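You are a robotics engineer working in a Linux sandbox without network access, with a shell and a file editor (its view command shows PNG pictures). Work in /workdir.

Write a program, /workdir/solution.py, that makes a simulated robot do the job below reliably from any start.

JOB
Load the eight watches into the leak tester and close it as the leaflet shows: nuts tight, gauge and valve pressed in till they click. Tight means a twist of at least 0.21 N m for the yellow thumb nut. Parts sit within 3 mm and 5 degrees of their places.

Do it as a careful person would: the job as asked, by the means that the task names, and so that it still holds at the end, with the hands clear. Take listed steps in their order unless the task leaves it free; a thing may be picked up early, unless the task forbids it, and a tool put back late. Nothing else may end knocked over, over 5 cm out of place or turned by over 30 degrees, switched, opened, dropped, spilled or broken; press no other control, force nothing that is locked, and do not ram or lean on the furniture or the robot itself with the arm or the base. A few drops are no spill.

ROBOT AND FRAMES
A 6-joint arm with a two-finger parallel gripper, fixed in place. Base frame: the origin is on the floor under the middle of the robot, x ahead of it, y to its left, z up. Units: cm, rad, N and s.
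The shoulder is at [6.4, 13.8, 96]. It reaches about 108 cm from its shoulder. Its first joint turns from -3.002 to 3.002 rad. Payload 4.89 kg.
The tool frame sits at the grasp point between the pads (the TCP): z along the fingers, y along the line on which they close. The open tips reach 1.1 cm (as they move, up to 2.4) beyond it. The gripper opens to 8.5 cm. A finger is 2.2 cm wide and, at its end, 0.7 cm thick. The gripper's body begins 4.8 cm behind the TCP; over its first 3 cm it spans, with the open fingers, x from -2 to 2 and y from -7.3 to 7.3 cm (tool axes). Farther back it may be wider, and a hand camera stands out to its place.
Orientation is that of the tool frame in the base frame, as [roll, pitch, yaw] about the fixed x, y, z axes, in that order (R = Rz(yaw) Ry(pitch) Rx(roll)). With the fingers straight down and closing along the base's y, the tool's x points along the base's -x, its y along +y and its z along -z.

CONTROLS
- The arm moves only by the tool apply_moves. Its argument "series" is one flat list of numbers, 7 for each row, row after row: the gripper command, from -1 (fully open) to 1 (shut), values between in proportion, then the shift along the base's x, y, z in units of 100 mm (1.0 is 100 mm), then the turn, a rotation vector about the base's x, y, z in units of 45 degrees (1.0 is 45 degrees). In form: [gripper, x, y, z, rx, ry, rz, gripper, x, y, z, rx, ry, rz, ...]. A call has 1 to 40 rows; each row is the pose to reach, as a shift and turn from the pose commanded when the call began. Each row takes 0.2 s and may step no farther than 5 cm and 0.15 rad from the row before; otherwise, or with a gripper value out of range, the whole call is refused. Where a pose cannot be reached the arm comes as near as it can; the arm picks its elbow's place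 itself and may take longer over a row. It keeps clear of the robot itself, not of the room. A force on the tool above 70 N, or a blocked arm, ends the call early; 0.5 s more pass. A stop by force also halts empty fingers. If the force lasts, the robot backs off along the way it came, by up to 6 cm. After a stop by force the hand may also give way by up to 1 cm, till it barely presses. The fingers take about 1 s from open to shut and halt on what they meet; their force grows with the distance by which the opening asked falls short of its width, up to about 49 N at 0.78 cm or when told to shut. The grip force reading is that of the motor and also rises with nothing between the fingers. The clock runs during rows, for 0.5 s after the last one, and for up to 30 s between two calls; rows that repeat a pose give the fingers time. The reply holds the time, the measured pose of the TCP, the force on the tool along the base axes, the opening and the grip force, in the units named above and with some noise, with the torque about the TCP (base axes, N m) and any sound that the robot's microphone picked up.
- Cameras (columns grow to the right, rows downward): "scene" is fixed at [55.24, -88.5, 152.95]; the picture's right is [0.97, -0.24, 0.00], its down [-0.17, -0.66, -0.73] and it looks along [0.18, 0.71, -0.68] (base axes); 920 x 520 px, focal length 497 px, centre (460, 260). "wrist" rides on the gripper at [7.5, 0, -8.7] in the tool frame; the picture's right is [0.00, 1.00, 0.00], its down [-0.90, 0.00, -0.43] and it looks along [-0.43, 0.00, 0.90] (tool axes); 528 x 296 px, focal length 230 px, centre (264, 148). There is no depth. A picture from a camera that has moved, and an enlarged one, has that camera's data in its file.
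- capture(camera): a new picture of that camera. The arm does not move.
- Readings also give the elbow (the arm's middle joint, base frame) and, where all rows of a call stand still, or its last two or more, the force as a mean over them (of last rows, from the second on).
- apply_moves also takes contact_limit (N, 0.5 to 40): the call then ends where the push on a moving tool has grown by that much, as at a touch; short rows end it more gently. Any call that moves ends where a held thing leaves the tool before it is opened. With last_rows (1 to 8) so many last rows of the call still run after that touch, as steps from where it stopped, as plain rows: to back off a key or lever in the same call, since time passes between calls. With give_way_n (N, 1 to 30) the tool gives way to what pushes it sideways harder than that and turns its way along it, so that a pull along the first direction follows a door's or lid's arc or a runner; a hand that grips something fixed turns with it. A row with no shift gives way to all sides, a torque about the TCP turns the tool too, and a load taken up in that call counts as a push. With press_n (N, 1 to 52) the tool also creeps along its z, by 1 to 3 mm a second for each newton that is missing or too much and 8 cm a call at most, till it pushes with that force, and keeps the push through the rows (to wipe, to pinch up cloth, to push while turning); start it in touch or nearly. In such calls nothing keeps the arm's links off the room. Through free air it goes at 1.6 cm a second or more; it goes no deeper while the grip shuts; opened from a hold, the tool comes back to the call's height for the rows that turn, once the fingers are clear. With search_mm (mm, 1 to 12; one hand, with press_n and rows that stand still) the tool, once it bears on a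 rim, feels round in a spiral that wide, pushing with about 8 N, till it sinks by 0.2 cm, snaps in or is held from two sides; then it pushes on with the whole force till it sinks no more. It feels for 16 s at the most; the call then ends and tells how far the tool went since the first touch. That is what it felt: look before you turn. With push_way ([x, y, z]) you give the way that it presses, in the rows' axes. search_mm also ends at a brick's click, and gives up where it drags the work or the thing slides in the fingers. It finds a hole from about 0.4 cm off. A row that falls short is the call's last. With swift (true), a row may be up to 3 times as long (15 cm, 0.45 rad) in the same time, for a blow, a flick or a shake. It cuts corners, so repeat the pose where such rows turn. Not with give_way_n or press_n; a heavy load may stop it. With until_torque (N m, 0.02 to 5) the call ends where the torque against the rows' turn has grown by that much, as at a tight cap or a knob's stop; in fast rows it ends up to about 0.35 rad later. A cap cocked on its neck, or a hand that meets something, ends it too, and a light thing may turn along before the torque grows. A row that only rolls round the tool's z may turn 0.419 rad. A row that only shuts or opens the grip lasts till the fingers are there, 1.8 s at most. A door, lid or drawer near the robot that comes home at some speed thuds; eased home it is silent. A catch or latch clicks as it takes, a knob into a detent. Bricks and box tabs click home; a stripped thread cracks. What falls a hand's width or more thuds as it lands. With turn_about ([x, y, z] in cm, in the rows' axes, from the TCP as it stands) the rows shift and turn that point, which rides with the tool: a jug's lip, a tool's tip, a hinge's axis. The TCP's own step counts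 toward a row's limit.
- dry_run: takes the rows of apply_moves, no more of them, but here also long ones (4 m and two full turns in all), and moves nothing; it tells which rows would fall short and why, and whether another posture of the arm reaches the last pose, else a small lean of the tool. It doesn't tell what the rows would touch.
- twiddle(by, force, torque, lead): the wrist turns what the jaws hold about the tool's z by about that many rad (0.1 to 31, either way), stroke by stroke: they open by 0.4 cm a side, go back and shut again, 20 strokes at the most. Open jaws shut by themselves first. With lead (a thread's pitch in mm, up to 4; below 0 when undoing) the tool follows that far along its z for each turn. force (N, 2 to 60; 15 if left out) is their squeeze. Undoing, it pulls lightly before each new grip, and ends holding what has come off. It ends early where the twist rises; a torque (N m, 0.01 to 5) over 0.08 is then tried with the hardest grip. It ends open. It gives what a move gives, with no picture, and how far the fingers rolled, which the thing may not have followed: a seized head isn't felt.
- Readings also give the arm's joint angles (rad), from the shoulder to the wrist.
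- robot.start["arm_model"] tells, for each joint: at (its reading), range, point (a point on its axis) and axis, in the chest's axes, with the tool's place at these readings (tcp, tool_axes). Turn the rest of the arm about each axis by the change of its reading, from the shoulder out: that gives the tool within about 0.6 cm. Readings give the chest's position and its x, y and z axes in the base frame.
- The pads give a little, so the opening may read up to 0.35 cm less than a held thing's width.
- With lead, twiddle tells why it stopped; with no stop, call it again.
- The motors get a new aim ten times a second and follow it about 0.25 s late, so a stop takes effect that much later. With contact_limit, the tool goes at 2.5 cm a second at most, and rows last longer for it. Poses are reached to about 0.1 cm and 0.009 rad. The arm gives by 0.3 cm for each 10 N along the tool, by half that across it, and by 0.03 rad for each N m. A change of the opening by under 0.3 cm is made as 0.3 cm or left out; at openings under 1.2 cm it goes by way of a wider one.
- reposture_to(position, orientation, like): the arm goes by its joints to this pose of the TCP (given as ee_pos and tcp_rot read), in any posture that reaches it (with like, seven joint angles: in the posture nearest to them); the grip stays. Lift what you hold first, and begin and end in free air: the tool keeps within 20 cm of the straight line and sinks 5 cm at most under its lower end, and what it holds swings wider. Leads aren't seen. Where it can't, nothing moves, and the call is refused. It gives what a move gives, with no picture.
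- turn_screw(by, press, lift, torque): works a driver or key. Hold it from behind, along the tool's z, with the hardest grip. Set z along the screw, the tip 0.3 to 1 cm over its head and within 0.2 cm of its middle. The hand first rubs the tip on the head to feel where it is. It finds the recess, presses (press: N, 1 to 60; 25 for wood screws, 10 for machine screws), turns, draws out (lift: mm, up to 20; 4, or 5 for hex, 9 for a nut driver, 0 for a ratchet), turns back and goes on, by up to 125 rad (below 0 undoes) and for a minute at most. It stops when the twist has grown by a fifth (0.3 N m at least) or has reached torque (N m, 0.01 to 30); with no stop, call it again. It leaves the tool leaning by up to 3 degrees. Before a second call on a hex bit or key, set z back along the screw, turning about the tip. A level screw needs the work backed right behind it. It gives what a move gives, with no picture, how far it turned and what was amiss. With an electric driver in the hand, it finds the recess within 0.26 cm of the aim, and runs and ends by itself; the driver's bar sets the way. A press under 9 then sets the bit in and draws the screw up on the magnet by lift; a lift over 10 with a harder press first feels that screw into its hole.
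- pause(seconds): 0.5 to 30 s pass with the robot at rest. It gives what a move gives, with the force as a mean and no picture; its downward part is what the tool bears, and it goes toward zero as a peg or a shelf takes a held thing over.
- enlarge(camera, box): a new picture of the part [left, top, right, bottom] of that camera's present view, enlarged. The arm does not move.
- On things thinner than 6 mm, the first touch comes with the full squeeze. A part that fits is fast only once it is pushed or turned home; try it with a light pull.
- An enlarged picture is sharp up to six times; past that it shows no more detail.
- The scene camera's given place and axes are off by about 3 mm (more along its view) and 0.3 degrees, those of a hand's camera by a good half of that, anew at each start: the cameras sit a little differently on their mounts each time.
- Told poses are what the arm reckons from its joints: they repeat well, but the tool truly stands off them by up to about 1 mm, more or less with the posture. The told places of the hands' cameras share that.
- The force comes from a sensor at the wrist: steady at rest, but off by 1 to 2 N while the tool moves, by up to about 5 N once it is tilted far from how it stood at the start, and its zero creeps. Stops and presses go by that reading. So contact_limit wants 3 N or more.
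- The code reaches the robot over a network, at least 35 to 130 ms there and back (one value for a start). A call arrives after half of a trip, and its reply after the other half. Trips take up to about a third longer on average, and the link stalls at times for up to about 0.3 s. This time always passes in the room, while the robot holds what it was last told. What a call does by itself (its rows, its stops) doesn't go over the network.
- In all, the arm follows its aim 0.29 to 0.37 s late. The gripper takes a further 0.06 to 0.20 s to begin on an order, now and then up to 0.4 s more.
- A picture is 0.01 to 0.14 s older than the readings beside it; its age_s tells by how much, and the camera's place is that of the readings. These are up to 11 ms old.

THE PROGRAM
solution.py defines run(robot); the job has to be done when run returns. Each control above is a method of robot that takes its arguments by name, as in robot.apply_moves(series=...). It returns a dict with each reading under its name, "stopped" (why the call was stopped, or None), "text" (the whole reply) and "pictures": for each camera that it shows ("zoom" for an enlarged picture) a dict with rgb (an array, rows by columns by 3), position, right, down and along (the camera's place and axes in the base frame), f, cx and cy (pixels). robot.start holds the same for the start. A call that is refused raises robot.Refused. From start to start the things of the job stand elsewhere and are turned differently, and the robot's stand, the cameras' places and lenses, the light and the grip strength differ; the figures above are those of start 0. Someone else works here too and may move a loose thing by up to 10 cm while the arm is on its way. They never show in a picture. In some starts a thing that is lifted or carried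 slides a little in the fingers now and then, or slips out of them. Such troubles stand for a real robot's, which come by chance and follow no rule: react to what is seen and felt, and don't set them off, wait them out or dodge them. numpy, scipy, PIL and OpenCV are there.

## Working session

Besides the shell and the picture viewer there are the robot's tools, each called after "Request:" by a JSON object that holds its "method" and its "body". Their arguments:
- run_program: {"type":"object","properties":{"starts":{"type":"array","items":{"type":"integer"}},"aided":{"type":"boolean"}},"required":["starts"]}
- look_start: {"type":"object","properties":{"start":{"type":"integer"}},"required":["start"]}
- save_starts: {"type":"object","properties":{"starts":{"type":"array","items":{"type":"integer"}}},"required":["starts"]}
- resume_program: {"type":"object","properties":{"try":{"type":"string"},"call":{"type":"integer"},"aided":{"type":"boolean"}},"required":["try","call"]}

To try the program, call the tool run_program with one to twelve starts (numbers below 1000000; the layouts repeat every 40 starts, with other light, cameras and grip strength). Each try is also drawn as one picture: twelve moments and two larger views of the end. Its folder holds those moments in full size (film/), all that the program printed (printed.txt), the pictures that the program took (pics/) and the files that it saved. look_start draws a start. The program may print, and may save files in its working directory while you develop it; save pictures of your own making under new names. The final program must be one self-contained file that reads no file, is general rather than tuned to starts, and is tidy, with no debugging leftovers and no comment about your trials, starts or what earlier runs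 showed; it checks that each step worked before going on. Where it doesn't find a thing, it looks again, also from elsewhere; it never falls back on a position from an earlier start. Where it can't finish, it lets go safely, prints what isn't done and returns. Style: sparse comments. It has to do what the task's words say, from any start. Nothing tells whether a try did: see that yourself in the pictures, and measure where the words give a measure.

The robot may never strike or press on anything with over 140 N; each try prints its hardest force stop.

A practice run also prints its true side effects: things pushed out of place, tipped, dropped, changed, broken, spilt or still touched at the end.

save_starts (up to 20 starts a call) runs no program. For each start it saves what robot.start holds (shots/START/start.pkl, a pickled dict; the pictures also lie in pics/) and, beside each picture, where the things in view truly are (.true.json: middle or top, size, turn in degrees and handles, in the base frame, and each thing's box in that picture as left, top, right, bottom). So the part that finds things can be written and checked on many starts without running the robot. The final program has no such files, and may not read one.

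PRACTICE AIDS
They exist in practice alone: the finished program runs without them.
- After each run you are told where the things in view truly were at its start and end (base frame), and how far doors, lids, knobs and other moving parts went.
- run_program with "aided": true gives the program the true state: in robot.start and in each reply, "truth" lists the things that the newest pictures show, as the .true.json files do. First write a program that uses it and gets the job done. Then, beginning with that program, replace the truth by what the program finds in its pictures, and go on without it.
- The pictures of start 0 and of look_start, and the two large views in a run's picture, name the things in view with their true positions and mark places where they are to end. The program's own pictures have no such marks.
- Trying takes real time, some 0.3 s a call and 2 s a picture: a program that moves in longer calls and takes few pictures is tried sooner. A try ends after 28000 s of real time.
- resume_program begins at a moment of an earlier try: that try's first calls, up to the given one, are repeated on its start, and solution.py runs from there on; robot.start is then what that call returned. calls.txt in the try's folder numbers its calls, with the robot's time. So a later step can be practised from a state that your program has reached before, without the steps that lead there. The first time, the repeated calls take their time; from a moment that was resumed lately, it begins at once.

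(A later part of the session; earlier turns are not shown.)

```bash
cd /workdir && cat src/2_vision.py
```

```text
class View:
    """A picture with its camera; mount is the hand camera's offset from its given place."""

    def __init__(self, picture, mount=None, gain=1.0, tool=None, width=8.5, level=70.0):
        self.rgb, self.level = (picture["rgb"] * gain).astype(np.float32), level
        self.size = np.array(self.rgb.shape[1::-1])
        self.f, self.centre = picture["f"], np.array([picture["cx"], picture["cy"]])
        axes = np.column_stack([picture[k] for k in ("right", "down", "along")])
        self.given = frame(picture["position"], Rotation.from_matrix(axes).as_matrix())
        self.tool, self.hand = tool, hand_boxes(width)
        self.cache = {}
        self.remount(np.eye(4) if mount is None else mount)

    def remount(self, mount):
        self.pose = self.given @ mount
        self.eye = self.pose[:3, 3]

    def project(self, points):
        q = (points - self.eye) @ self.pose[:3, :3]
        return q[..., :2] / np.maximum(q[..., 2:], 0.5) * self.f + self.centre

    def scale(self, point):
        return self.f / max((point - self.eye) @ self.pose[:3, 2], 1.0)

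    def inside(self, uv, border=3):
        return ((uv > border) & (uv < self.size - border)).all(-1)

    def sample(self, image, uv):
        at = (uv.reshape(-1, uv.shape[-2], 2) - 0.5).astype(np.float32)
        return cv2.remap(image, at, None, cv2.INTER_LINEAR).reshape(uv.shape[:-1] + image.shape[2:])

    def behind_hand(self, points):
        if self.tool is None:
            return np.zeros(len(points), bool)
        local = carry(inverse(self.tool), points)[:, None]
        d = carry(inverse(self.tool), self.eye) - local + 1e-9
        boxes = self.hand[:-2]
        ta, tb = (boxes[:, 0] - 0.05 - local) / d, (boxes[:, 1] + 0.05 - local) / d
        enter, leave = np.minimum(ta, tb).max(2), np.maximum(ta, tb).min(2)
        return (np.minimum(leave, 1) > np.maximum(enter, 0)).any(1)

    def sees(self, points, others=()):
        seen = self.inside(self.project(points)) & ~self.behind_hand(points)
        for kind, T in others:
            back = inverse(T)
            seen &= ~SHAPES[kind].hides(carry(back, points), carry(back, self.eye), 0.06)
        return seen

    def edges(self, kind, T, others=()):
        """The visible edge points of a part, their pixels and their normals in the picture."""
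        shape, eye = SHAPES[kind], carry(inverse(T), self.eye)
        P, tangent = shape.facing(eye)
        free = ~shape.hides(P, eye, -0.04)
        P, tangent = P[free], tangent[free]
        if shape.skin is not None:
            P, tangent = (np.vstack(pair) for pair in zip((P, tangent), shape.silhouette(eye)))
        P, tangent = carry(T, P), tangent @ T[:3, :3].T
        seen = self.sees(P, others)
        P, tangent = P[seen], tangent[seen]
        uv = self.project(P)
        along = unit(self.project(P + 0.01 * tangent) - uv)
        return P, uv, np.stack([-along[:, 1], along[:, 0]], 1)

    def grain(self, blur):
        """Edge direction (as a doubled angle) times a saturating edge strength."""
        blur = 2 ** (round(2 * np.log2(max(blur, 1.0))) / 2)
        if blur not in self.cache:
            smooth = cv2.GaussianBlur(self.rgb, (0, 0), blur)
            gx, gy = (cv2.Sobel(smooth, -1, *d) * blur / 8 for d in ((1, 0), (0, 1)))
            xx, xy, yy = (gx * gx).sum(2), (gx * gy).sum(2), (gy * gy).sum(2)
            floor = 2 * np.sqrt(np.median(xx + yy)) + 3
            self.cache[blur] = np.dstack([xx - yy, 2 * xy]) / (xx + yy + floor ** 2)[..., None]
        return self.cache[blur]

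    def strength(self, uv, normal, blur):
        doubled = np.stack([normal[:, 0] ** 2 - normal[:, 1] ** 2, 2 * normal.prod(1)], 1)
        return (self.sample(self.grain(blur), uv) * doubled).sum(-1)

    def offsets(self, uv, normal, reach):
        """How far along each normal the nearest clear edge lies, and whether there is one."""
        if "smooth" not in self.cache:
            self.cache["smooth"] = cv2.GaussianBlur(self.rgb, (0, 0), 0.7)
        s = np.arange(-reach - 1.5, reach + 1.6, 0.5)
        line = uv[:, None] + s[:, None] * normal[:, None]
        side = normal[:, None, ::-1] * [1, -1]
        profile = sum(self.sample(self.cache["smooth"], line + k * side) for k in (-1, 0, 1)) / 3
        g, s = np.linalg.norm(profile[:, 2:] - profile[:, :-2], axis=2), s[1:-1]
        before, mid, after = g[:, :-2], g[:, 1:-1], g[:, 2:]
        peaks = mid * ((mid >= before) & (mid > after))
        at = np.arange(len(g)), (peaks / (peaks + 12) * np.exp(-(s[1:-1] / reach) ** 2 / 2)).argmax(1)
        shift = (before[at] - after[at]) / np.minimum(before[at] - 2 * mid[at] + after[at], -1e-6) / 4
        found = s[1:-1][at[1]] + shift
        clear = self.strength(uv + found[:, None] * normal, normal, 1.0) > 0.12
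        return found, clear & (peaks[at] > 2)

    def slopes(self, P, normal):
        """How far each edge moves along its normal for a shift of its point."""
        q = (P - self.eye) @ self.pose[:3, :3]
        local = np.column_stack([normal, -(normal * q[:, :2]).sum(1) / q[:, 2]]) * self.f / q[:, 2:]
        return local @ self.pose[:3, :3].T

    def mask(self, name):
        if name not in self.cache:
            hue, sat, value = cv2.split(cv2.cvtColor(cv2.GaussianBlur(self.rgb, (0, 0), 0.8), cv2.COLOR_RGB2HSV))
            mat = (hue > 125) & (hue < 192) & (sat > 0.2)
            level = self.level = np.median(value[mat]) if mat.mean() > 0.25 else self.level
            masks = {"mat": mat, "bare": ~mat,
                     "red": ((hue > 340) | (hue < 15)) & (sat > 0.42) & (value > 25),
                     "orange": (hue > 15) & (hue < 39) & (sat > 0.5) & (value > 40),
                     "gold": (hue > 36) & (hue < 72) & (sat > 0.3) & (value > 35),
                     "blue": (hue > 198) & (hue < 245) & (sat > 0.45) & (value > 30),
                     "white": (sat < 0.25) & (value > min(1.15 * level, 150)),
                     "pale": (sat < 0.33) & (value > 0.9 * level), "dark": value < 1.1 * level,
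                     "grey": (sat < 0.33) | (value < 0.45 * level)}
            self.cache.update({k: m.astype(np.float32) for k, m in masks.items()})
        return self.cache[name]

    def uncovered(self, things):
        """The pixels that show neither the hand nor one of the things."""
        free = np.ones(self.rgb.shape[:2], np.float32)
        pieces = [carry(T, piece) for kind, T in things for piece in SHAPES[kind].pieces]
        if self.tool is not None:
            pieces += [carry(self.tool, box_corners(box)) for box in self.hand[[0, 1, 2, 4, 5, 6]]]
        for piece in pieces:
            uv = self.project(piece)
            if abs(uv).max() < 2e4:
                cv2.fillConvexPoly(free, cv2.convexHull(uv.astype(np.int32)), 0)
        return cv2.erode(free, np.ones((5, 5), np.uint8))

    def plan(self, image, z, step):
        """An image redrawn as seen from above at height z, with the place of each cell."""
        corners = np.array([[0, 0], [1, 0], [0, 1], [1, 1]]) * self.size
        rays = np.column_stack([(corners - self.centre) / self.f, np.ones(4)]) @ self.pose[:3, :3].T
        ground = self.eye[:2] + rays[:, :2] / np.maximum(-rays[:, 2:], 0.15) * (self.eye[2] - z)
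        low, high = np.clip(ground.min(0), -30, 125), np.clip(ground.max(0), -30, 125)
        low[1], high[1] = np.clip([ground[:, 1].min(), ground[:, 1].max()], -120, 120)
        x, y = np.meshgrid(*(np.arange(a - step, b + step, step) for a, b in zip(low, high)), indexing="ij")
        places = np.dstack([x, y, np.full_like(x, z)])
        return self.sample(image, self.project(places)), places


class Fit:
    """A part's pose with the share of its edges (support) and colours that agree."""

    def __init__(self, kind, pose, support=0.0, colour=0.0, seen=0, rank=0.0):
        self.kind, self.pose, self.support, self.colour, self.seen = kind, pose, support, colour, seen
        self.rank, self.scale, self.inspected, self.barred = rank, 0.0, False, []

    @property
    def middle(self):
        return SHAPES[self.kind].middle(self.pose)

    @property
    def merit(self):
        return self.support * min(1.0, self.colour / 0.8) * min(1.0, self.seen / 30)

    @property
    def evidence(self):
        return (self.merit - 0.4) * self.seen ** 0.3

    def __repr__(self):  #DBG
        return "%s%s s%.2f c%.2f n%d" % (self.kind, show(self.pose), self.support, self.colour, self.seen)  #DBG


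FLAT = (1.0, 1.0, 0.02, 0.003, 0.003, 0.3)
LOOSE = (1.0, 1.0, 0.3, 0.1, 0.1, 0.3)
FREE = (1.0, 1.0, 1.0, 0.3, 0.3, 0.3)


def grid(reach, count, first=(1, 0, 0), second=(0, 1, 0)):
    a, b = np.meshgrid(*[np.linspace(-reach, reach, count)] * 2)
    return np.outer(a, first) + np.outer(b, second)


def scan(views, kind, poses, shifts, step, others=(), keep=1):
    """The best of the poses, each tried at every shift."""
    results = []
    for T in poses:
        scores = []
        for view in views:
            P, _, normal = view.edges(kind, T, others)
            if len(P) >= 10:
                thin = slice(None, None, len(P) * len(views) // 150 + 1)
                blur = 0.55 * step * view.scale(T[:3, 3])
                scores.append(view.strength(view.project(P[thin] + shifts[:, None]), normal[thin], blur).mean(1))
        if scores:
            score = np.sum(scores, 0)
            results.append((score.max(), shifted(T, shifts[score.argmax()])))
    return [T for _, T in sorted(results, key=lambda r: -r[0])[:keep]]


def refine(views, kind, T, spread=FLAT, others=(), reach=0.25):
    """Pulls a pose onto the edges; spread is how far it may shift and turn along each axis."""
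    pivot = SHAPES[kind].middle(T)
    start, x, prior = T, np.zeros(6), np.diag(np.array(spread, float) ** -2)
    for share in (1.0, 0.6, 0.3, 0.15, 0.1):
        rows, gaps, widths = [], [], []
        for view in views:
            P, uv, normal = view.edges(kind, T, others)
            if len(P):
                width = np.clip(share * reach * view.scale(pivot), 1.5, 25)
                gap, found = view.offsets(uv, normal, width)
                slope = view.slopes(P, normal)[found]
                rows.append(np.hstack([slope, np.cross(P[found] - pivot - x[:3], slope)]))
                gaps.append(gap[found])
                widths.append(np.full(found.sum(), max(0.5, width / 4)))
        if sum(map(len, gaps)) < 8:
            return Fit(kind, T)
        x = x + robust_step(np.vstack(rows), np.concatenate(gaps), np.concatenate(widths), prior, x)
        T = shifted(about(pivot, x[3:]) @ start, x[:3])
    return judge(views, kind, T, others)


def robust_step(rows, gaps, widths, prior, x):
    step = np.zeros(len(x))
    for _ in range(6):
        weight = min(1.0, 60 / len(gaps)) / (widths ** 2 + (gaps - rows @ step) ** 2)
        step = np.linalg.solve(rows.T * weight @ rows + prior, rows.T * weight @ gaps - prior @ x)
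    return step


def judge(views, kind, T, others=()):
    hits, colours, shape = [], [], SHAPES[kind]
    for view in views:
        _, uv, normal = view.edges(kind, T, others)
        if len(uv):
            slack = max(0.8, 0.035 * view.scale(T[:3, 3]))
            gap, found = view.offsets(uv, normal, 2 * slack)
            hits += list(found & (abs(gap) < slack))
        eye = carry(inverse(T), view.eye)
        for name, P, face in shape.paint:
            P = carry(T, P[((unit(eye - P) * face).sum(1) > 0.3) & ~shape.hides(P, eye, -0.04)])
            P = P[view.sees(P, others)]
            if len(P):
                colours += list(view.sample(view.mask(name), view.project(P)))
    return Fit(kind, T, np.mean(hits) if hits else 0.0, np.mean(colours) if colours else 1.0, len(hits))


# Tilt, height of the stem's tip, and the distance from there to the bulk, of parts on their side.
LYING = {"valve": (1.446, 0.66, 3.1), "gauge": (0.835, 0.24, 2.6)}


def lying(kind, spot, yaw):
    tilt, height, middle = LYING[kind]
    R = turned(UP * yaw) @ turned([0, tilt, 0])
    return frame(spot + UP * height - R[:, 2] * [middle, middle, 0], R)


def resting(kind, place, bench):
    """The ways in which a part may lie with its middle over a place."""
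    shape, spot = SHAPES[kind], np.array([place[0], place[1], bench])
    count = 1 if shape.period is None else int(np.ceil(shape.period * max(shape.radius, 3) / 0.7))
    poses = [frame(spot, yaw=k * (shape.period or 0) / count) for k in range(count)]
    if kind == "ring":
        poses.append(frame(spot + UP * 1.3))
    if kind in LYING:
        poses += [lying(kind, spot, a) for a in np.arange(24) * PI / 12]
    return poses


def match(view, kind, place, bench, reach=0.9, others=()):
    """Fits a part that lies about at a place."""
    fits = []
    for T in scan([view], kind, resting(kind, place, bench), grid(reach, 11), reach / 5, others, keep=2):
        fits.append(settle([view], kind, T, others))
    return max(fits, key=lambda fit: fit.merit, default=Fit(kind, np.eye(4)))


def settle(views, kind, T, others=(), reach=0.3):
    """Refines the pose of a part at rest."""
    free = kind == "ring" or tilt_of(T) > 0.1
    return refine(views, kind, T, (1.0, 1.0, 0.1, 0.03, 0.03, 0.3) if free else FLAT, others=others, reach=reach)


def refit(views, kind, T, others=()):
    """The best fit near a pose at rest."""
    fits = [settle(views, kind, T, others, reach) for reach in (0.1, 0.3)]
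    if max(fit.merit for fit in fits) < 0.88:
        spins = [about(fits[0].middle, UP * k * 0.25 / SHAPES[kind].radius) @ T for k in range(-6, 7)]
        fits += [settle(views, kind, S, others, 0.15) for S in scan(views[:1], kind, spins, grid(0.75, 11), 0.15, others, keep=2)]
    return max(fits, key=lambda fit: fit.merit)


def orientations(kind):
    """Evenly spread ways in which a part may have come to lie."""
    step, steepest = (0.16, 0.75) if kind in LARGE else (PI / 10, PI / 2 if kind == "spacer" else PI)
    for tilt in np.arange(0.0, steepest + 0.01, step):
        count = max(1, round(2 * PI * np.sin(tilt) / step))
        for towards, spin in product(np.arange(count) * 2 * PI / count, np.arange(0.0, SHAPES[kind].period or step, step)):
            yield turned(heading(towards) * tilt) @ turned(UP * spin)


def polish(views, kind, T, others, reach):
    T = refine(views, kind, T, FREE, others, reach).pose
    return refine(views, kind, T, FREE, others, 0.2)


def locate(views, kind, middle, others):
    """Fits of a part that lies in any way about a point, apart from the known ones."""
    step, count = (1.1, 9) if kind in LARGE else (0.45, 7)
    shifts = np.vstack([grid(step * (count - 1) / 2, count) + UP * step * k for k in range(-2, 3)])
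    for T in (T for other, T in others if other == kind):
        shifts = shifts[np.linalg.norm(middle + shifts - SHAPES[kind].middle(T), axis=1) > 0.9]
    poses = (frame(middle - R[:, 2] * SHAPES[kind].height / 2, R) for R in orientations(kind))
    fits = [polish(views, kind, T, others, step) for T in scan(views, kind, poses, shifts, step, keep=14)]
    for fit in sorted(fits, key=lambda fit: -fit.support)[:3] if kind in SMALL else []:
        fits.append(polish(views, kind, overturned(kind, fit.pose), others, 0.6))
    return fits


def blobs(mask, places, least, most):
    """The middles of the patches of a plan whose radii lie within bounds, largest first."""
    step = places[1, 0, 0] - places[0, 0, 0]
    mask = cv2.morphologyEx(mask.astype(np.uint8), cv2.MORPH_OPEN, np.ones((3, 3)))
    mask = cv2.morphologyEx(mask, cv2.MORPH_CLOSE, np.ones((5, 5)))
    circles = map(cv2.minEnclosingCircle, cv2.findContours(mask, cv2.RETR_EXTERNAL, cv2.CHAIN_APPROX_SIMPLE)[0])
    return [places[0, 0] + [row * step, column * step, 0] for (column, row), radius in sorted(circles, key=lambda c: -c[1])
            if least < radius * step < most]


def changed(view, before, places):
    """Where two pictures from the same standpoint differ, on a plan."""
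    now, then = (cv2.GaussianBlur(v.sample(v.rgb, v.project(places)), (0, 0), 1.0) for v in (view, before))
    low, high = cv2.erode(then, np.ones((3, 3))), cv2.dilate(then, np.ones((3, 3)))
    return (np.maximum(now - high, low - now) > 6 + 0.05 * then).any(2)


def placed(views, kind, goal, others):
    """The pose of a part that should be at its goal."""
    turns = np.arange(8) * PI / 28 if kind == "nut" else [0.0]
    starts = scan(views[:1], kind, [goal @ frame(yaw=a) for a in turns], grid(0.8, 9, UP, 0 * UP), 0.15, others, keep=2)
    fits = [refine(views, kind, T, LOOSE, others=others, reach=reach) for T in [goal] + starts for reach in (0.1, 0.35)]
    return max(fits, key=lambda fit: fit.support)


def crown_side(view, T):
    """1 if a watch has its crown on its +x side, else -1; the camera faces one of its long sides."""
    side = np.sign(carry(inverse(T), view.eye)[0])
    y, z = np.meshgrid(np.linspace(0.25, 1.15, 21), np.linspace(0.45, 0.75, 7))
    patch = view.sample(view.rgb, view.project(carry(T, np.dstack([side * (1.65 + 0 * y), side * y, z]))))
    flanks = np.stack([patch[:, :4].mean(1), patch[:, -4:].mean(1)])
    contrast = np.linalg.norm(patch[:, 8:13].mean(1) - flanks, axis=2).min(0).mean()
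    log("crown %.1f side %d" % (contrast, side))  #DBG
    return side if contrast > 13 else -side


# Colour, height, and the radii between which the colour is present and absent.
CUES = {"base": ("bare", 1.6, (0, 10.5), (16, 18)), "ring": ("red", 1.6, (6.8, 7.8), (0, 5.5)),
        "lid": ("blue", 1.3, (0, 7.2), (7.8, 9.5)), "disc": ("bare", 0.4, (0, 6.2), (6.8, 7.8)),
        "block": ("bare", 1.8, (0, 2.4), (5.6, 6.4)), "nut": ("gold", 1.5, (0.5, 1.3), (2.2, 2.8)),
        "spacer": ("orange", 0.9, (0.6, 1.2), (1.9, 2.4)), "valve": ("red", 1.2, (0, 0.8), (1.7, 2.6)),
        "watch": ("grey", 0.8, (0, 1.6), (2.7, 3.3)), "gauge": ("bare", 2.4, (0, 1.8), (3.4, 4.0)),
        "barrel": (None, 7.0, (6.9, 7.4), (7.7, 8.2))}


def seeds(view, kind, bench, unknown):
    """Likely places of a kind of part among the unknown pixels, with their scores."""
    colour, height, present, absent = CUES[kind]
    step = 0.5 if kind in ("base", "lid") else 0.25
    image = view.mask(colour) if colour else np.log(view.rgb[..., 0] + 15)
    layers, places = view.plan(np.dstack([image * unknown, unknown]), bench + height, step)
    n = int(max(present[1], absent[1]) / step) + 1
    r = np.hypot(*np.mgrid[-n:n + 1, -n:n + 1]) * step

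    def mean(low, high):
        kernel = ((r >= low) & (r <= high)).astype(np.float32)
        total, share = cv2.split(cv2.filter2D(layers, -1, kernel / kernel.sum(), borderType=cv2.BORDER_CONSTANT))
        return total / np.maximum(share, 0.05), share

    score, share = mean(*present)
    if colour:
        score = (score - mean(*absent)[0]) * (share > 0.7)
    else:
        score = 8 * (score - np.maximum(mean(*absent)[0], mean(6.1, 6.6)[0])) * (share > 0.6)
    found = []
    while len(found) < (10 if kind == "watch" else 5) and score.max() > 0.4:
        place = places[np.unravel_index(score.argmax(), score.shape)]
        found.append((place, min(score.max(), 1.0)))
        score[np.linalg.norm(places - place, axis=2) < max(present[1], 2.5)] = 0
    return found


def calibrate(views, base):
    """The hand camera's mount and the base's pose that fit all views of the base together."""
    mount, x = np.eye(4), np.zeros(10)
    prior = np.diag(np.array([0.3, 0.3, 0.3, 0.005, 0.005, 0.005, 1.0, 1.0, 0.1, 0.05]) ** -2)
    start = base
    for reach in (0.6, 0.45, 0.3, 0.2, 0.1, 0.07, 0.07):
        rows, gaps, widths = [], [], []
        for view in views:
            view.remount(mount)
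            P, uv, normal = view.edges("base", base)
            width = max(1.5, reach * view.scale(base[:3, 3]))
            gap, found = view.offsets(uv, normal, width)
            P, slope, axes = P[found], view.slopes(P, normal)[found], view.pose[:3, :3]
            rows.append(np.hstack([-slope @ axes, -np.cross(P - view.eye, slope) @ axes,
                                   slope, np.cross(P - base[:3, 3], slope)[:, 2:]]))
            gaps.append(gap[found])
            widths.append(np.full(found.sum(), max(0.4, width / 4)))
        x = x + robust_step(np.vstack(rows), np.concatenate(gaps), np.concatenate(widths), prior / 8, x)
        mount = frame(x[:3], turned(x[3:6]))
        base = frame(start[:3, 3] + x[6:9], yaw=yaw_of(start) + x[9])
    for view in views:
        view.remount(mount)
    log("calibration", np.round(x, 4), [judge([v], "base", base) for v in views])  #DBG
    return mount, base
```

```bash
cd /workdir && cat src/3_arm.py src/4_bench.py
```

```text
class Arm:
    """Straight moves of the tool, with the commanded pose kept track of."""

    def __init__(self, robot):
        self.robot, self.state = robot, robot.start
        model = robot.start["arm_model"]
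        point, side = np.array(model["point"]), np.array(model["axis"][1])

        def length(a, b):
            return np.linalg.norm(np.cross(point[b] - point[a], side))

        self.hip = point[0] + robot.start["chest position"]
        self.offset = (point[5] - point[0]) @ side
        self.span, self.wrist = length(1, 3) + length(3, 4), length(4, 6) * np.sqrt(0.5)
        self.tool = np.linalg.norm(np.array(model["tcp"]) - point[6]) + self.wrist
        self.roll_limit = model["range"][6][1] - 0.06
        self.aim, self.grip = self.pose, -1.0

    @property
    def pose(self):
        return frame(self.state["ee_pos"], Rotation.from_euler("xyz", self.state["tcp_rot"]).as_matrix())

    @property
    def width(self):
        return self.state["grip_width"]

    def posture(self, p, z):
        """The wrist's centre from the hip, the arm's heading and the way of the link before the wrist."""
        centre = p - self.tool * z - self.hip
        swing = bearing(centre) - np.arcsin(min(1.0, self.offset / np.linalg.norm(centre[:2])))
        return centre, swing, unit(np.cross(z, heading(swing + PI / 2)))

    def underside(self, T):
        """Points along the underside of the wrist and forearm."""
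        centre, swing, link = self.posture(T[:3, 3], T[:3, 2])
        joint, aside = centre - self.wrist * link, -self.offset * heading(swing + PI / 2)
        spine = np.array([centre, joint, joint + aside / 2] + [(joint + aside) * k for k in (1.0, 0.9, 0.8, 0.7)])
        ball = np.vstack([-UP * 5.5, heading(np.arange(6) * PI / 3) * 4.5 - UP * 3.5])
        return (self.hip + spine[:, None] + ball).reshape(-1, 3)

    def solve(self, p, z):
        """Spare reach, and the tool's x axis at zero roll, for a TCP and finger direction."""
        centre, swing, link = self.posture(p, z)
        joint = centre - self.wrist * link
        reach = np.hypot(joint @ heading(swing), joint[2])
        return min(self.span - reach, reach - 18.0), -link

    def roll(self, T):
        zero = self.solve(T[:3, 3], T[:3, 2])[1]
        return np.arctan2(np.cross(zero, T[:3, 0]) @ T[:3, 2], zero @ T[:3, 0])

    def spare(self, T):
        return self.solve(T[:3, 3], T[:3, 2])[0]

    def reaches(self, T, margin=0.5):
        return self.spare(T) > margin and abs(self.roll(T)) < self.roll_limit

    def within(self, T, margin=0.8):
        """A pose drawn toward the robot until it is within reach."""
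        for _ in range(12):
            lack = margin - self.spare(T)
            if lack > 0.01:
                T = shifted(T, -lack * heading(bearing(T[:3, 3] - self.hip)))
        return T

    def between(self, A, B, t):
        p = A[:3, 3] + t * (B[:3, 3] - A[:3, 3])
        turn, roll = rotvec(B[:3, :3] @ A[:3, :3].T), self.roll(B) - self.roll(A)
        if np.linalg.norm(turn) < 0.5 and abs(roll) < 2.0:
            return frame(p, turned(t * turn) @ A[:3, :3])
        z = unit(A[:3, 2] + t * (B[:3, 2] - A[:3, 2]))
        x = turned(z * (self.roll(A) + t * roll)) @ self.solve(p, z)[1]
        return frame(p, np.column_stack([x, np.cross(z, x), z]))

    def steps(self, A, B, pace):
        turn = max(np.linalg.norm(rotvec(B[:3, :3] @ A[:3, :3].T)), abs(self.roll(B) - self.roll(A)))
        n = int(np.ceil(max(np.linalg.norm(B[:3, 3] - A[:3, 3]) / pace, turn / 0.12, 1)))
        while True:
            poses = [self.between(A, B, (k + 1) / n) for k in range(n)]
            if all(np.linalg.norm(rotvec(b[:3, :3] @ a[:3, :3].T)) < 0.135 for a, b in zip([A] + poses, poses)):
                return poses
            n += 1 + n // 6

    def send(self, poses, **options):
        start, rows = self.aim, []
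        for T in poses:
            turn = rotvec(T[:3, :3] @ start[:3, :3].T)
            rows += [self.grip, *(T[:3, 3] - start[:3, 3]) / 10, *turn / (PI / 4)]
        self.state = self.robot.apply_moves(series=[float(v) for v in rows], **options)
        self.aim = poses[-1]
        log("  move", len(poses), options, np.round(self.aim[:3, 3], 2), self.state["ee_pos"], self.state["force"], self.width, self.state["stopped"] and self.state["stopped"][:70], extra(self.state))  #DBG
        return self.state["stopped"]

    def move(self, *goals, pace=4.0, rest=1, **options):
        """Goes through the goals; returns why the arm stopped early, or None."""
        poses = []
        for goal in goals:
            poses += self.steps(poses[-1] if poses else self.aim, goal, pace)
        poses = [self.within(T, 0.1) for T in poses]
        poses += poses[-1:] * rest
        while poses:
            n, start = 1, self.aim
            while n < min(len(poses), 40) and np.linalg.norm(rotvec(poses[n][:3, :3] @ start[:3, :3].T)) < 2.0:
                n += 1
            stopped = self.send(poses[:n], **options)
            if stopped:
                self.aim = self.nearest([start] + poses[:n])
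                return stopped
            poses = poses[n:]
        return None

    def nearest(self, poses):
        """The point of a path that the tool got to."""
        here, best = self.pose, []
        for A, B in zip(poses, poses[1:]):
            way = B[:3, 3] - A[:3, 3]
            t = np.clip((here[:3, 3] - A[:3, 3]) @ way / (way @ way + 1e-9), 0, 1)
            best.append(self.between(A, B, t))
        T = min(best, key=lambda T: np.linalg.norm(T - here))
        return T if np.linalg.norm(T - here) < 0.3 else here

    def resync(self):
        """In free air the tool stands where it is commanded."""
        here = self.pose
        off = np.linalg.norm(here[:3, 3] - self.aim[:3, 3])
        turn = np.linalg.norm(rotvec(here[:3, :3] @ self.aim[:3, :3].T))
        self.aim = self.between(self.aim, here, 1.0 if off > 0.14 or turn > 0.014 else 0.3)

    def open(self, width):
        self.grip = float(np.clip(1 - (width - 0.05) / 4.23, -1, 1))
        self.send([self.aim] * 3)

    @property
    def empty(self):
        """Whether the fingers have come as far as they were told to."""
        asked = 4.23 * (1 - self.grip) + 0.05
        return self.width < 0.2 or (self.width < asked + 0.06 and self.state["grasp_force"] < 10)
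COUNTS = {"ring": 1, "disc": 2, "lid": 1, "block": 1, "barrel": 1, "nut": 3, "spacer": 2, "valve": 1, "gauge": 1,
          "watch": 8}
CELLS = np.dstack(np.meshgrid(np.arange(-30.0, 130), np.arange(-120.0, 120), [BENCH], indexing="ij"))


def mat_cells(view):
    """The cells of the bench's plane in which a picture shows the green mat."""
    ahead = (CELLS - view.eye) @ view.pose[:3, 2] > 5
    return (view.sample(view.mask("mat"), view.project(CELLS)) > 0.6) & ahead


def cells_of(points, fine=1):
    cells = np.round((points[:, :2] - CELLS[0, 0, :2]) * fine).astype(int)
    return tuple(np.clip(cells, 0, np.array(CELLS.shape[:2]) * fine - 1).T)


def widened(image, cells):
    return cv2.dilate(image, cv2.getStructuringElement(cv2.MORPH_ELLIPSE, (2 * cells + 1,) * 2))


def largest(mask):
    count, labels, stats, _ = cv2.connectedComponentsWithStats(mask.astype(np.uint8))
    return labels == 1 + stats[1:, cv2.CC_STAT_AREA].argmax() if count > 1 else mask


def overlapping(kind, place, fits):
    body = {"lid": 7.4, "block": 2.0, "gauge": 1.0, "watch": 1.9}
    return [fit for fit in fits if np.linalg.norm((fit.middle - place)[:2])
            < 0.75 * sum(body.get(k, SHAPES[k].radius) for k in (kind, fit.kind))]


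class Bench:
    """What is known to lie where: the tester with its fitted parts, the loose parts, the leaflet."""

    def __init__(self, base):
        self.base, self.z = base, base[2, 3]
        self.loose, self.fitted, self.fixed = [], [], []
        self.mat = np.zeros(CELLS.shape[:2], bool)
        self.leaflet = np.zeros((0, 3))
        self.leaflet_foot, self.last_seen = None, {}

    def add_mat(self, view):
        self.mat |= cv2.morphologyEx(mat_cells(view).astype(np.uint8), cv2.MORPH_OPEN, np.ones((3, 3))) > 0
        self.outline = cv2.convexHull(CELLS[largest(self.mat)][:, :2].astype(np.float32))

    def inland(self, place):
        """How far a place lies inside the mat's border."""
        return cv2.pointPolygonTest(self.outline, (float(place[0]), float(place[1])), True)

    def find_leaflet(self, view):
        """Takes the lower edge of the large bare patch behind the tester for the leaflet's foot."""
        local = np.dstack(np.meshgrid(np.arange(12.5, 42, 0.5), np.arange(-32, 32, 0.5), [0.0], indexing="ij"))
        white = view.sample(view.mask("white") * view.uncovered(self.tester), view.project(carry(self.base, local)))
        patch = largest(cv2.morphologyEx((white > 0.5).astype(np.uint8), cv2.MORPH_OPEN, np.ones((2, 2))) > 0)
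        hull = cv2.convexHull(local[patch][:, :2].astype(np.float32)) if patch.sum() > 150 else np.zeros((0, 1, 2))
        corners = cv2.approxPolyDP(hull, 1.0, True)[:, 0] if len(hull) else []
        sides = [(a, b) for a, b in zip(corners, np.roll(corners, -1, 0)) if a[1] - b[1] > max(18, 2 * abs(a[0] - b[0]))]
        if sides:
            a, b = (np.append(p, 0.0) for p in max(sides, key=lambda side: side[0][1] - side[1][1]))
            along = unit(b - a)
            self.leaflet_foot = carry(self.base, [a - 2 * along, b + 2 * along])
            slope = self.base[:3, :3] @ np.cross(UP, along) * 0.45 + UP
            foot = np.linspace(*self.leaflet_foot, 45)
            self.leaflet = np.vstack([foot + slope * h for h in np.arange(0.0, 30.0)])
            log("leaflet", a, b)  #DBG

    def behind_leaflet(self, place):
        if self.leaflet_foot is None:
            return False
        a, b = self.leaflet_foot
        return np.cross(b - a, place - a)[2] > 0 and -0.15 < (place - a) @ (b - a) / ((b - a) @ (b - a)) < 1.15

    @property
    def tester(self):
        return [("base", self.base)] + self.fitted

    def things(self, but=None):
        return self.tester + self.fixed + [(fit.kind, fit.pose) for fit in self.loose if fit is not but]

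    def all_of(self, kind):
        return sorted((fit for fit in self.loose if fit.kind == kind), key=lambda fit: -fit.rank)

    def sure_of(self, kind):
        return [fit for fit in self.sure if fit.kind == kind]

    def lacking(self, kind):
        return self.wanted(kind) - len(self.sure_of(kind))

    def obstacles(self, near, things, reach=25.0):
        points = np.vstack([carry(T, SHAPES[kind].cloud) for kind, T in things] + [self.leaflet])
        return points[np.linalg.norm(points[:, :2] - near[:2], axis=1) < reach]

    def heights(self, things, fine):
        points = self.obstacles(self.base[:3, 3], things, 200.0)
        heights = np.full(np.array(self.mat.shape) * fine, self.z, np.float32)
        np.maximum.at(heights, cells_of(points, fine), points[:, 2])
        return heights

    def relief(self):
        """The height to stay above at each half centimetre. Any low part may be anywhere, the barrel near its place."""
        barrels = [("barrel", shifted(fit.pose, 10 * heading(a))) for fit in self.all_of("barrel") for a in np.arange(16) * PI / 8]
        return np.maximum(widened(self.heights(self.things() + barrels, 2), 3), self.z + 3.5)

    def landings(self, kind, eye, place):
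        """Where a fallen part seen toward a place may have its middle: on what is known to be there, or caught higher."""
        path = eye + np.outer(np.arange(8.0, 120.0, 0.25), unit(place - eye))
        heights, shape = self.heights(self.tester + self.known, 1), SHAPES[kind]
        ends = [(path[:, 2] < top[cells_of(path)] + shape.height / 2 + 0.4).argmax()
                for top in (cv2.medianBlur(heights, 3), widened(heights, int(shape.radius)))]
        stride = 18 if kind in LARGE else 8
        return path[np.arange(ends[0], ends[1] - stride // 2, -stride)]

    def oddities(self, view, kind):
        """The places at which a picture shows something that is not on the map."""
        things, colour, radius = self.tester + self.fixed + self.known, CUES[kind][0], SHAPES[kind].radius
        odd = view.mask("bare") * (1 - view.mask("blue")) * view.uncovered([(k, T) for k, T in things if k != "lid"])
        if colour in ("red", "orange", "gold", "blue"):
            alike = [(k, T) for k, T in things if k in CUES and CUES[k][0] == colour]
            odd = np.maximum(odd, view.mask(colour) * view.uncovered(alike))
        odd, places = view.plan(odd, self.z + 1.0, 0.15)
        inside = np.zeros(self.mat.shape, np.uint8)
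        cv2.fillConvexPoly(inside, (self.outline[:, 0] - CELLS[0, 0, :2])[:, ::-1].astype(np.int32), 1)
        inside = cv2.erode(inside, np.ones((3, 3)))[cells_of(places.reshape(-1, 3))].reshape(odd.shape)
        return [p for p in blobs(odd * inside > 0.5, places, 0.4 * radius, 1.3 * radius + 1.5) if not self.behind_leaflet(p)]

    def free_spots(self, part, hip):
        """Clear places on the mat that are easy to reach, the ones nearest to a part first."""
        taken = ~self.mat
        taken[cells_of(self.obstacles(hip, self.things(part), 150.0))] = True
        space = cv2.distanceTransform((~taken).astype(np.uint8), cv2.DIST_L2, 5)[::2, ::2] - SHAPES[part.kind].radius
        spots, away = CELLS[::2, ::2] * [1, 1, 0] + UP * self.z, np.linalg.norm(CELLS[::2, ::2, :2] - hip[:2], axis=2)
        cost = np.linalg.norm(spots - part.middle, axis=2) - 6 * np.minimum(space, 5.0)
        good = (space > 2.0) & (away > 50) & (away < 86)
        return spots[good][np.argsort(cost[good])]

    def near(self, fit):
        """The things that may hide part of a loose one."""
        return [(kind, T) for kind, T in self.tester + [(other.kind, other.pose) for other in self.sure if other is not fit]
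                if apart(T, fit.pose) < SHAPES[kind].radius + 12]

    @property
    def sure(self):
        return [fit for fit in self.loose if fit.rank > 0.9]

    @property
    def known(self):
        return [(fit.kind, fit.pose) for fit in self.sure]

    def shown(self, view, fit, load):
        """The share of a part that a picture has in view."""
        probes = fit.middle + 0.9 * min(SHAPES[fit.kind].radius, 7.4) * heading(np.arange(12) * PI / 6)
        return view.sees(probes, self.near(fit) + load).mean()

    def on_tester(self, place, margin=0.0):
        return abs(carry(inverse(self.base), place)[:2]).max() < 11.0 + margin

    def possible(self, place):
        return self.inland(place) > 0.5 and not self.behind_leaflet(place) and not self.on_tester(place)

    def update(self, view, load=()):
        """Checks the known parts that a picture shows and adds the ones that are new."""
        load = list(load)
        for fit in list(self.loose):
            if self.shown(view, fit, load) > 0.8:
                again = settle([view], fit.kind, fit.pose, self.near(fit) + load)
                if again.merit < 0.35 and (again.support < 0.45 or again.colour < 0.3):
                    self.forget(fit)
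                elif view.scale(fit.middle) > 0.9 * fit.scale and not fit.inspected:
                    fit.pose, fit.scale = again.pose, view.scale(fit.middle)
        for kinds in (LARGE, SMALL):
            sure, found = self.sure, []
            unknown = view.uncovered(self.tester + self.known + load + (self.fixed if kinds is SMALL else []))
            for kind in (kind for kind in kinds if self.wanted(kind, load)):
                for place, cue in seeds(view, kind, self.z, unknown):
                    if self.possible(place) and not overlapping(kind, place, sure):
                        fit = match(view, kind, place, self.z, others=self.tester + load)
                        fit.rank, fit.scale = fit.merit + 0.3 * cue, view.scale(place)
                        if self.possible(fit.middle) and self.shown(view, fit, load) > 0.6:
                            found.append(fit)
            for fit in sorted(found, key=lambda fit: -fit.rank):
                rivals = overlapping(fit.kind, fit.middle, self.loose)
                if fit.rank > max([0.8 if kinds is LARGE else 0.62] + [rival.rank + 0.02 for rival in rivals]):
                    self.loose = [other for other in self.loose if other not in rivals] + [fit]
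        self.loose = [fit for kind in COUNTS for k, fit in enumerate(self.all_of(kind))
                      if k < self.wanted(kind, load) or fit.rank > 0.9]

    def forget(self, fit):
        log("forget", fit)  #DBG
        self.loose.remove(fit)
        self.last_seen[fit.kind] = fit.middle

    def examine(self, fit, views, afresh=False):
        """Measures a part in close pictures; False if they do not bear it out."""
        near = self.near(fit)
        best = refit(views, fit.kind, fit.pose, near)
        if (afresh or best.merit < 0.7) and not fit.inspected:
            other = match(views[0], fit.kind, fit.middle, self.z, others=near)
            best = other if other.merit > best.merit + 0.05 else best
        log("close", best, "was", show(fit.pose))  #DBG
        keep("close", views, fit.kind, best.pose)  #DBG
        if best.merit < (0.45 if fit.inspected else 0.7):
            self.forget(fit)
            return False
        fit.pose, fit.rank, fit.scale = best.pose, max(fit.rank, best.merit + 0.3), views[0].scale(fit.middle)
        return True

    def enter(self, fit):
        """Maps a part that was measured from several sides."""
        fit.rank, fit.inspected = 1.4, True
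        if fit.kind == "spacer" and tilt_of(fit.pose) > PI / 2:
            fit.pose = overturned("spacer", fit.pose)
        if tilt_of(fit.pose) * SHAPES[fit.kind].radius < 0.15 and abs(fit.pose[2, 3] - self.z) < 0.2:
            fit.pose = frame([*fit.pose[:2, 3], self.z], yaw=yaw_of(fit.pose))
        doubtful = overlapping(fit.kind, fit.middle, [other for other in self.loose if other not in self.sure])
        self.loose = [other for other in self.loose if other not in doubtful] + [fit]

    def neighbours(self, fit):
        """The loose parts that may be in the way of the hand, nearest first."""
        gaps = [(apart(other.pose, fit.pose) - SHAPES[other.kind].radius, other) for other in self.loose
                if other is not fit and other.kind != "block"]
        return [other for gap, other in sorted(gaps, key=lambda pair: pair[0]) if gap < 8.0]

    def wanted(self, kind, load=()):
        """How many parts of a kind must lie about."""
        return COUNTS[kind] - sum(other == kind for other, _ in self.fitted + list(load))
```

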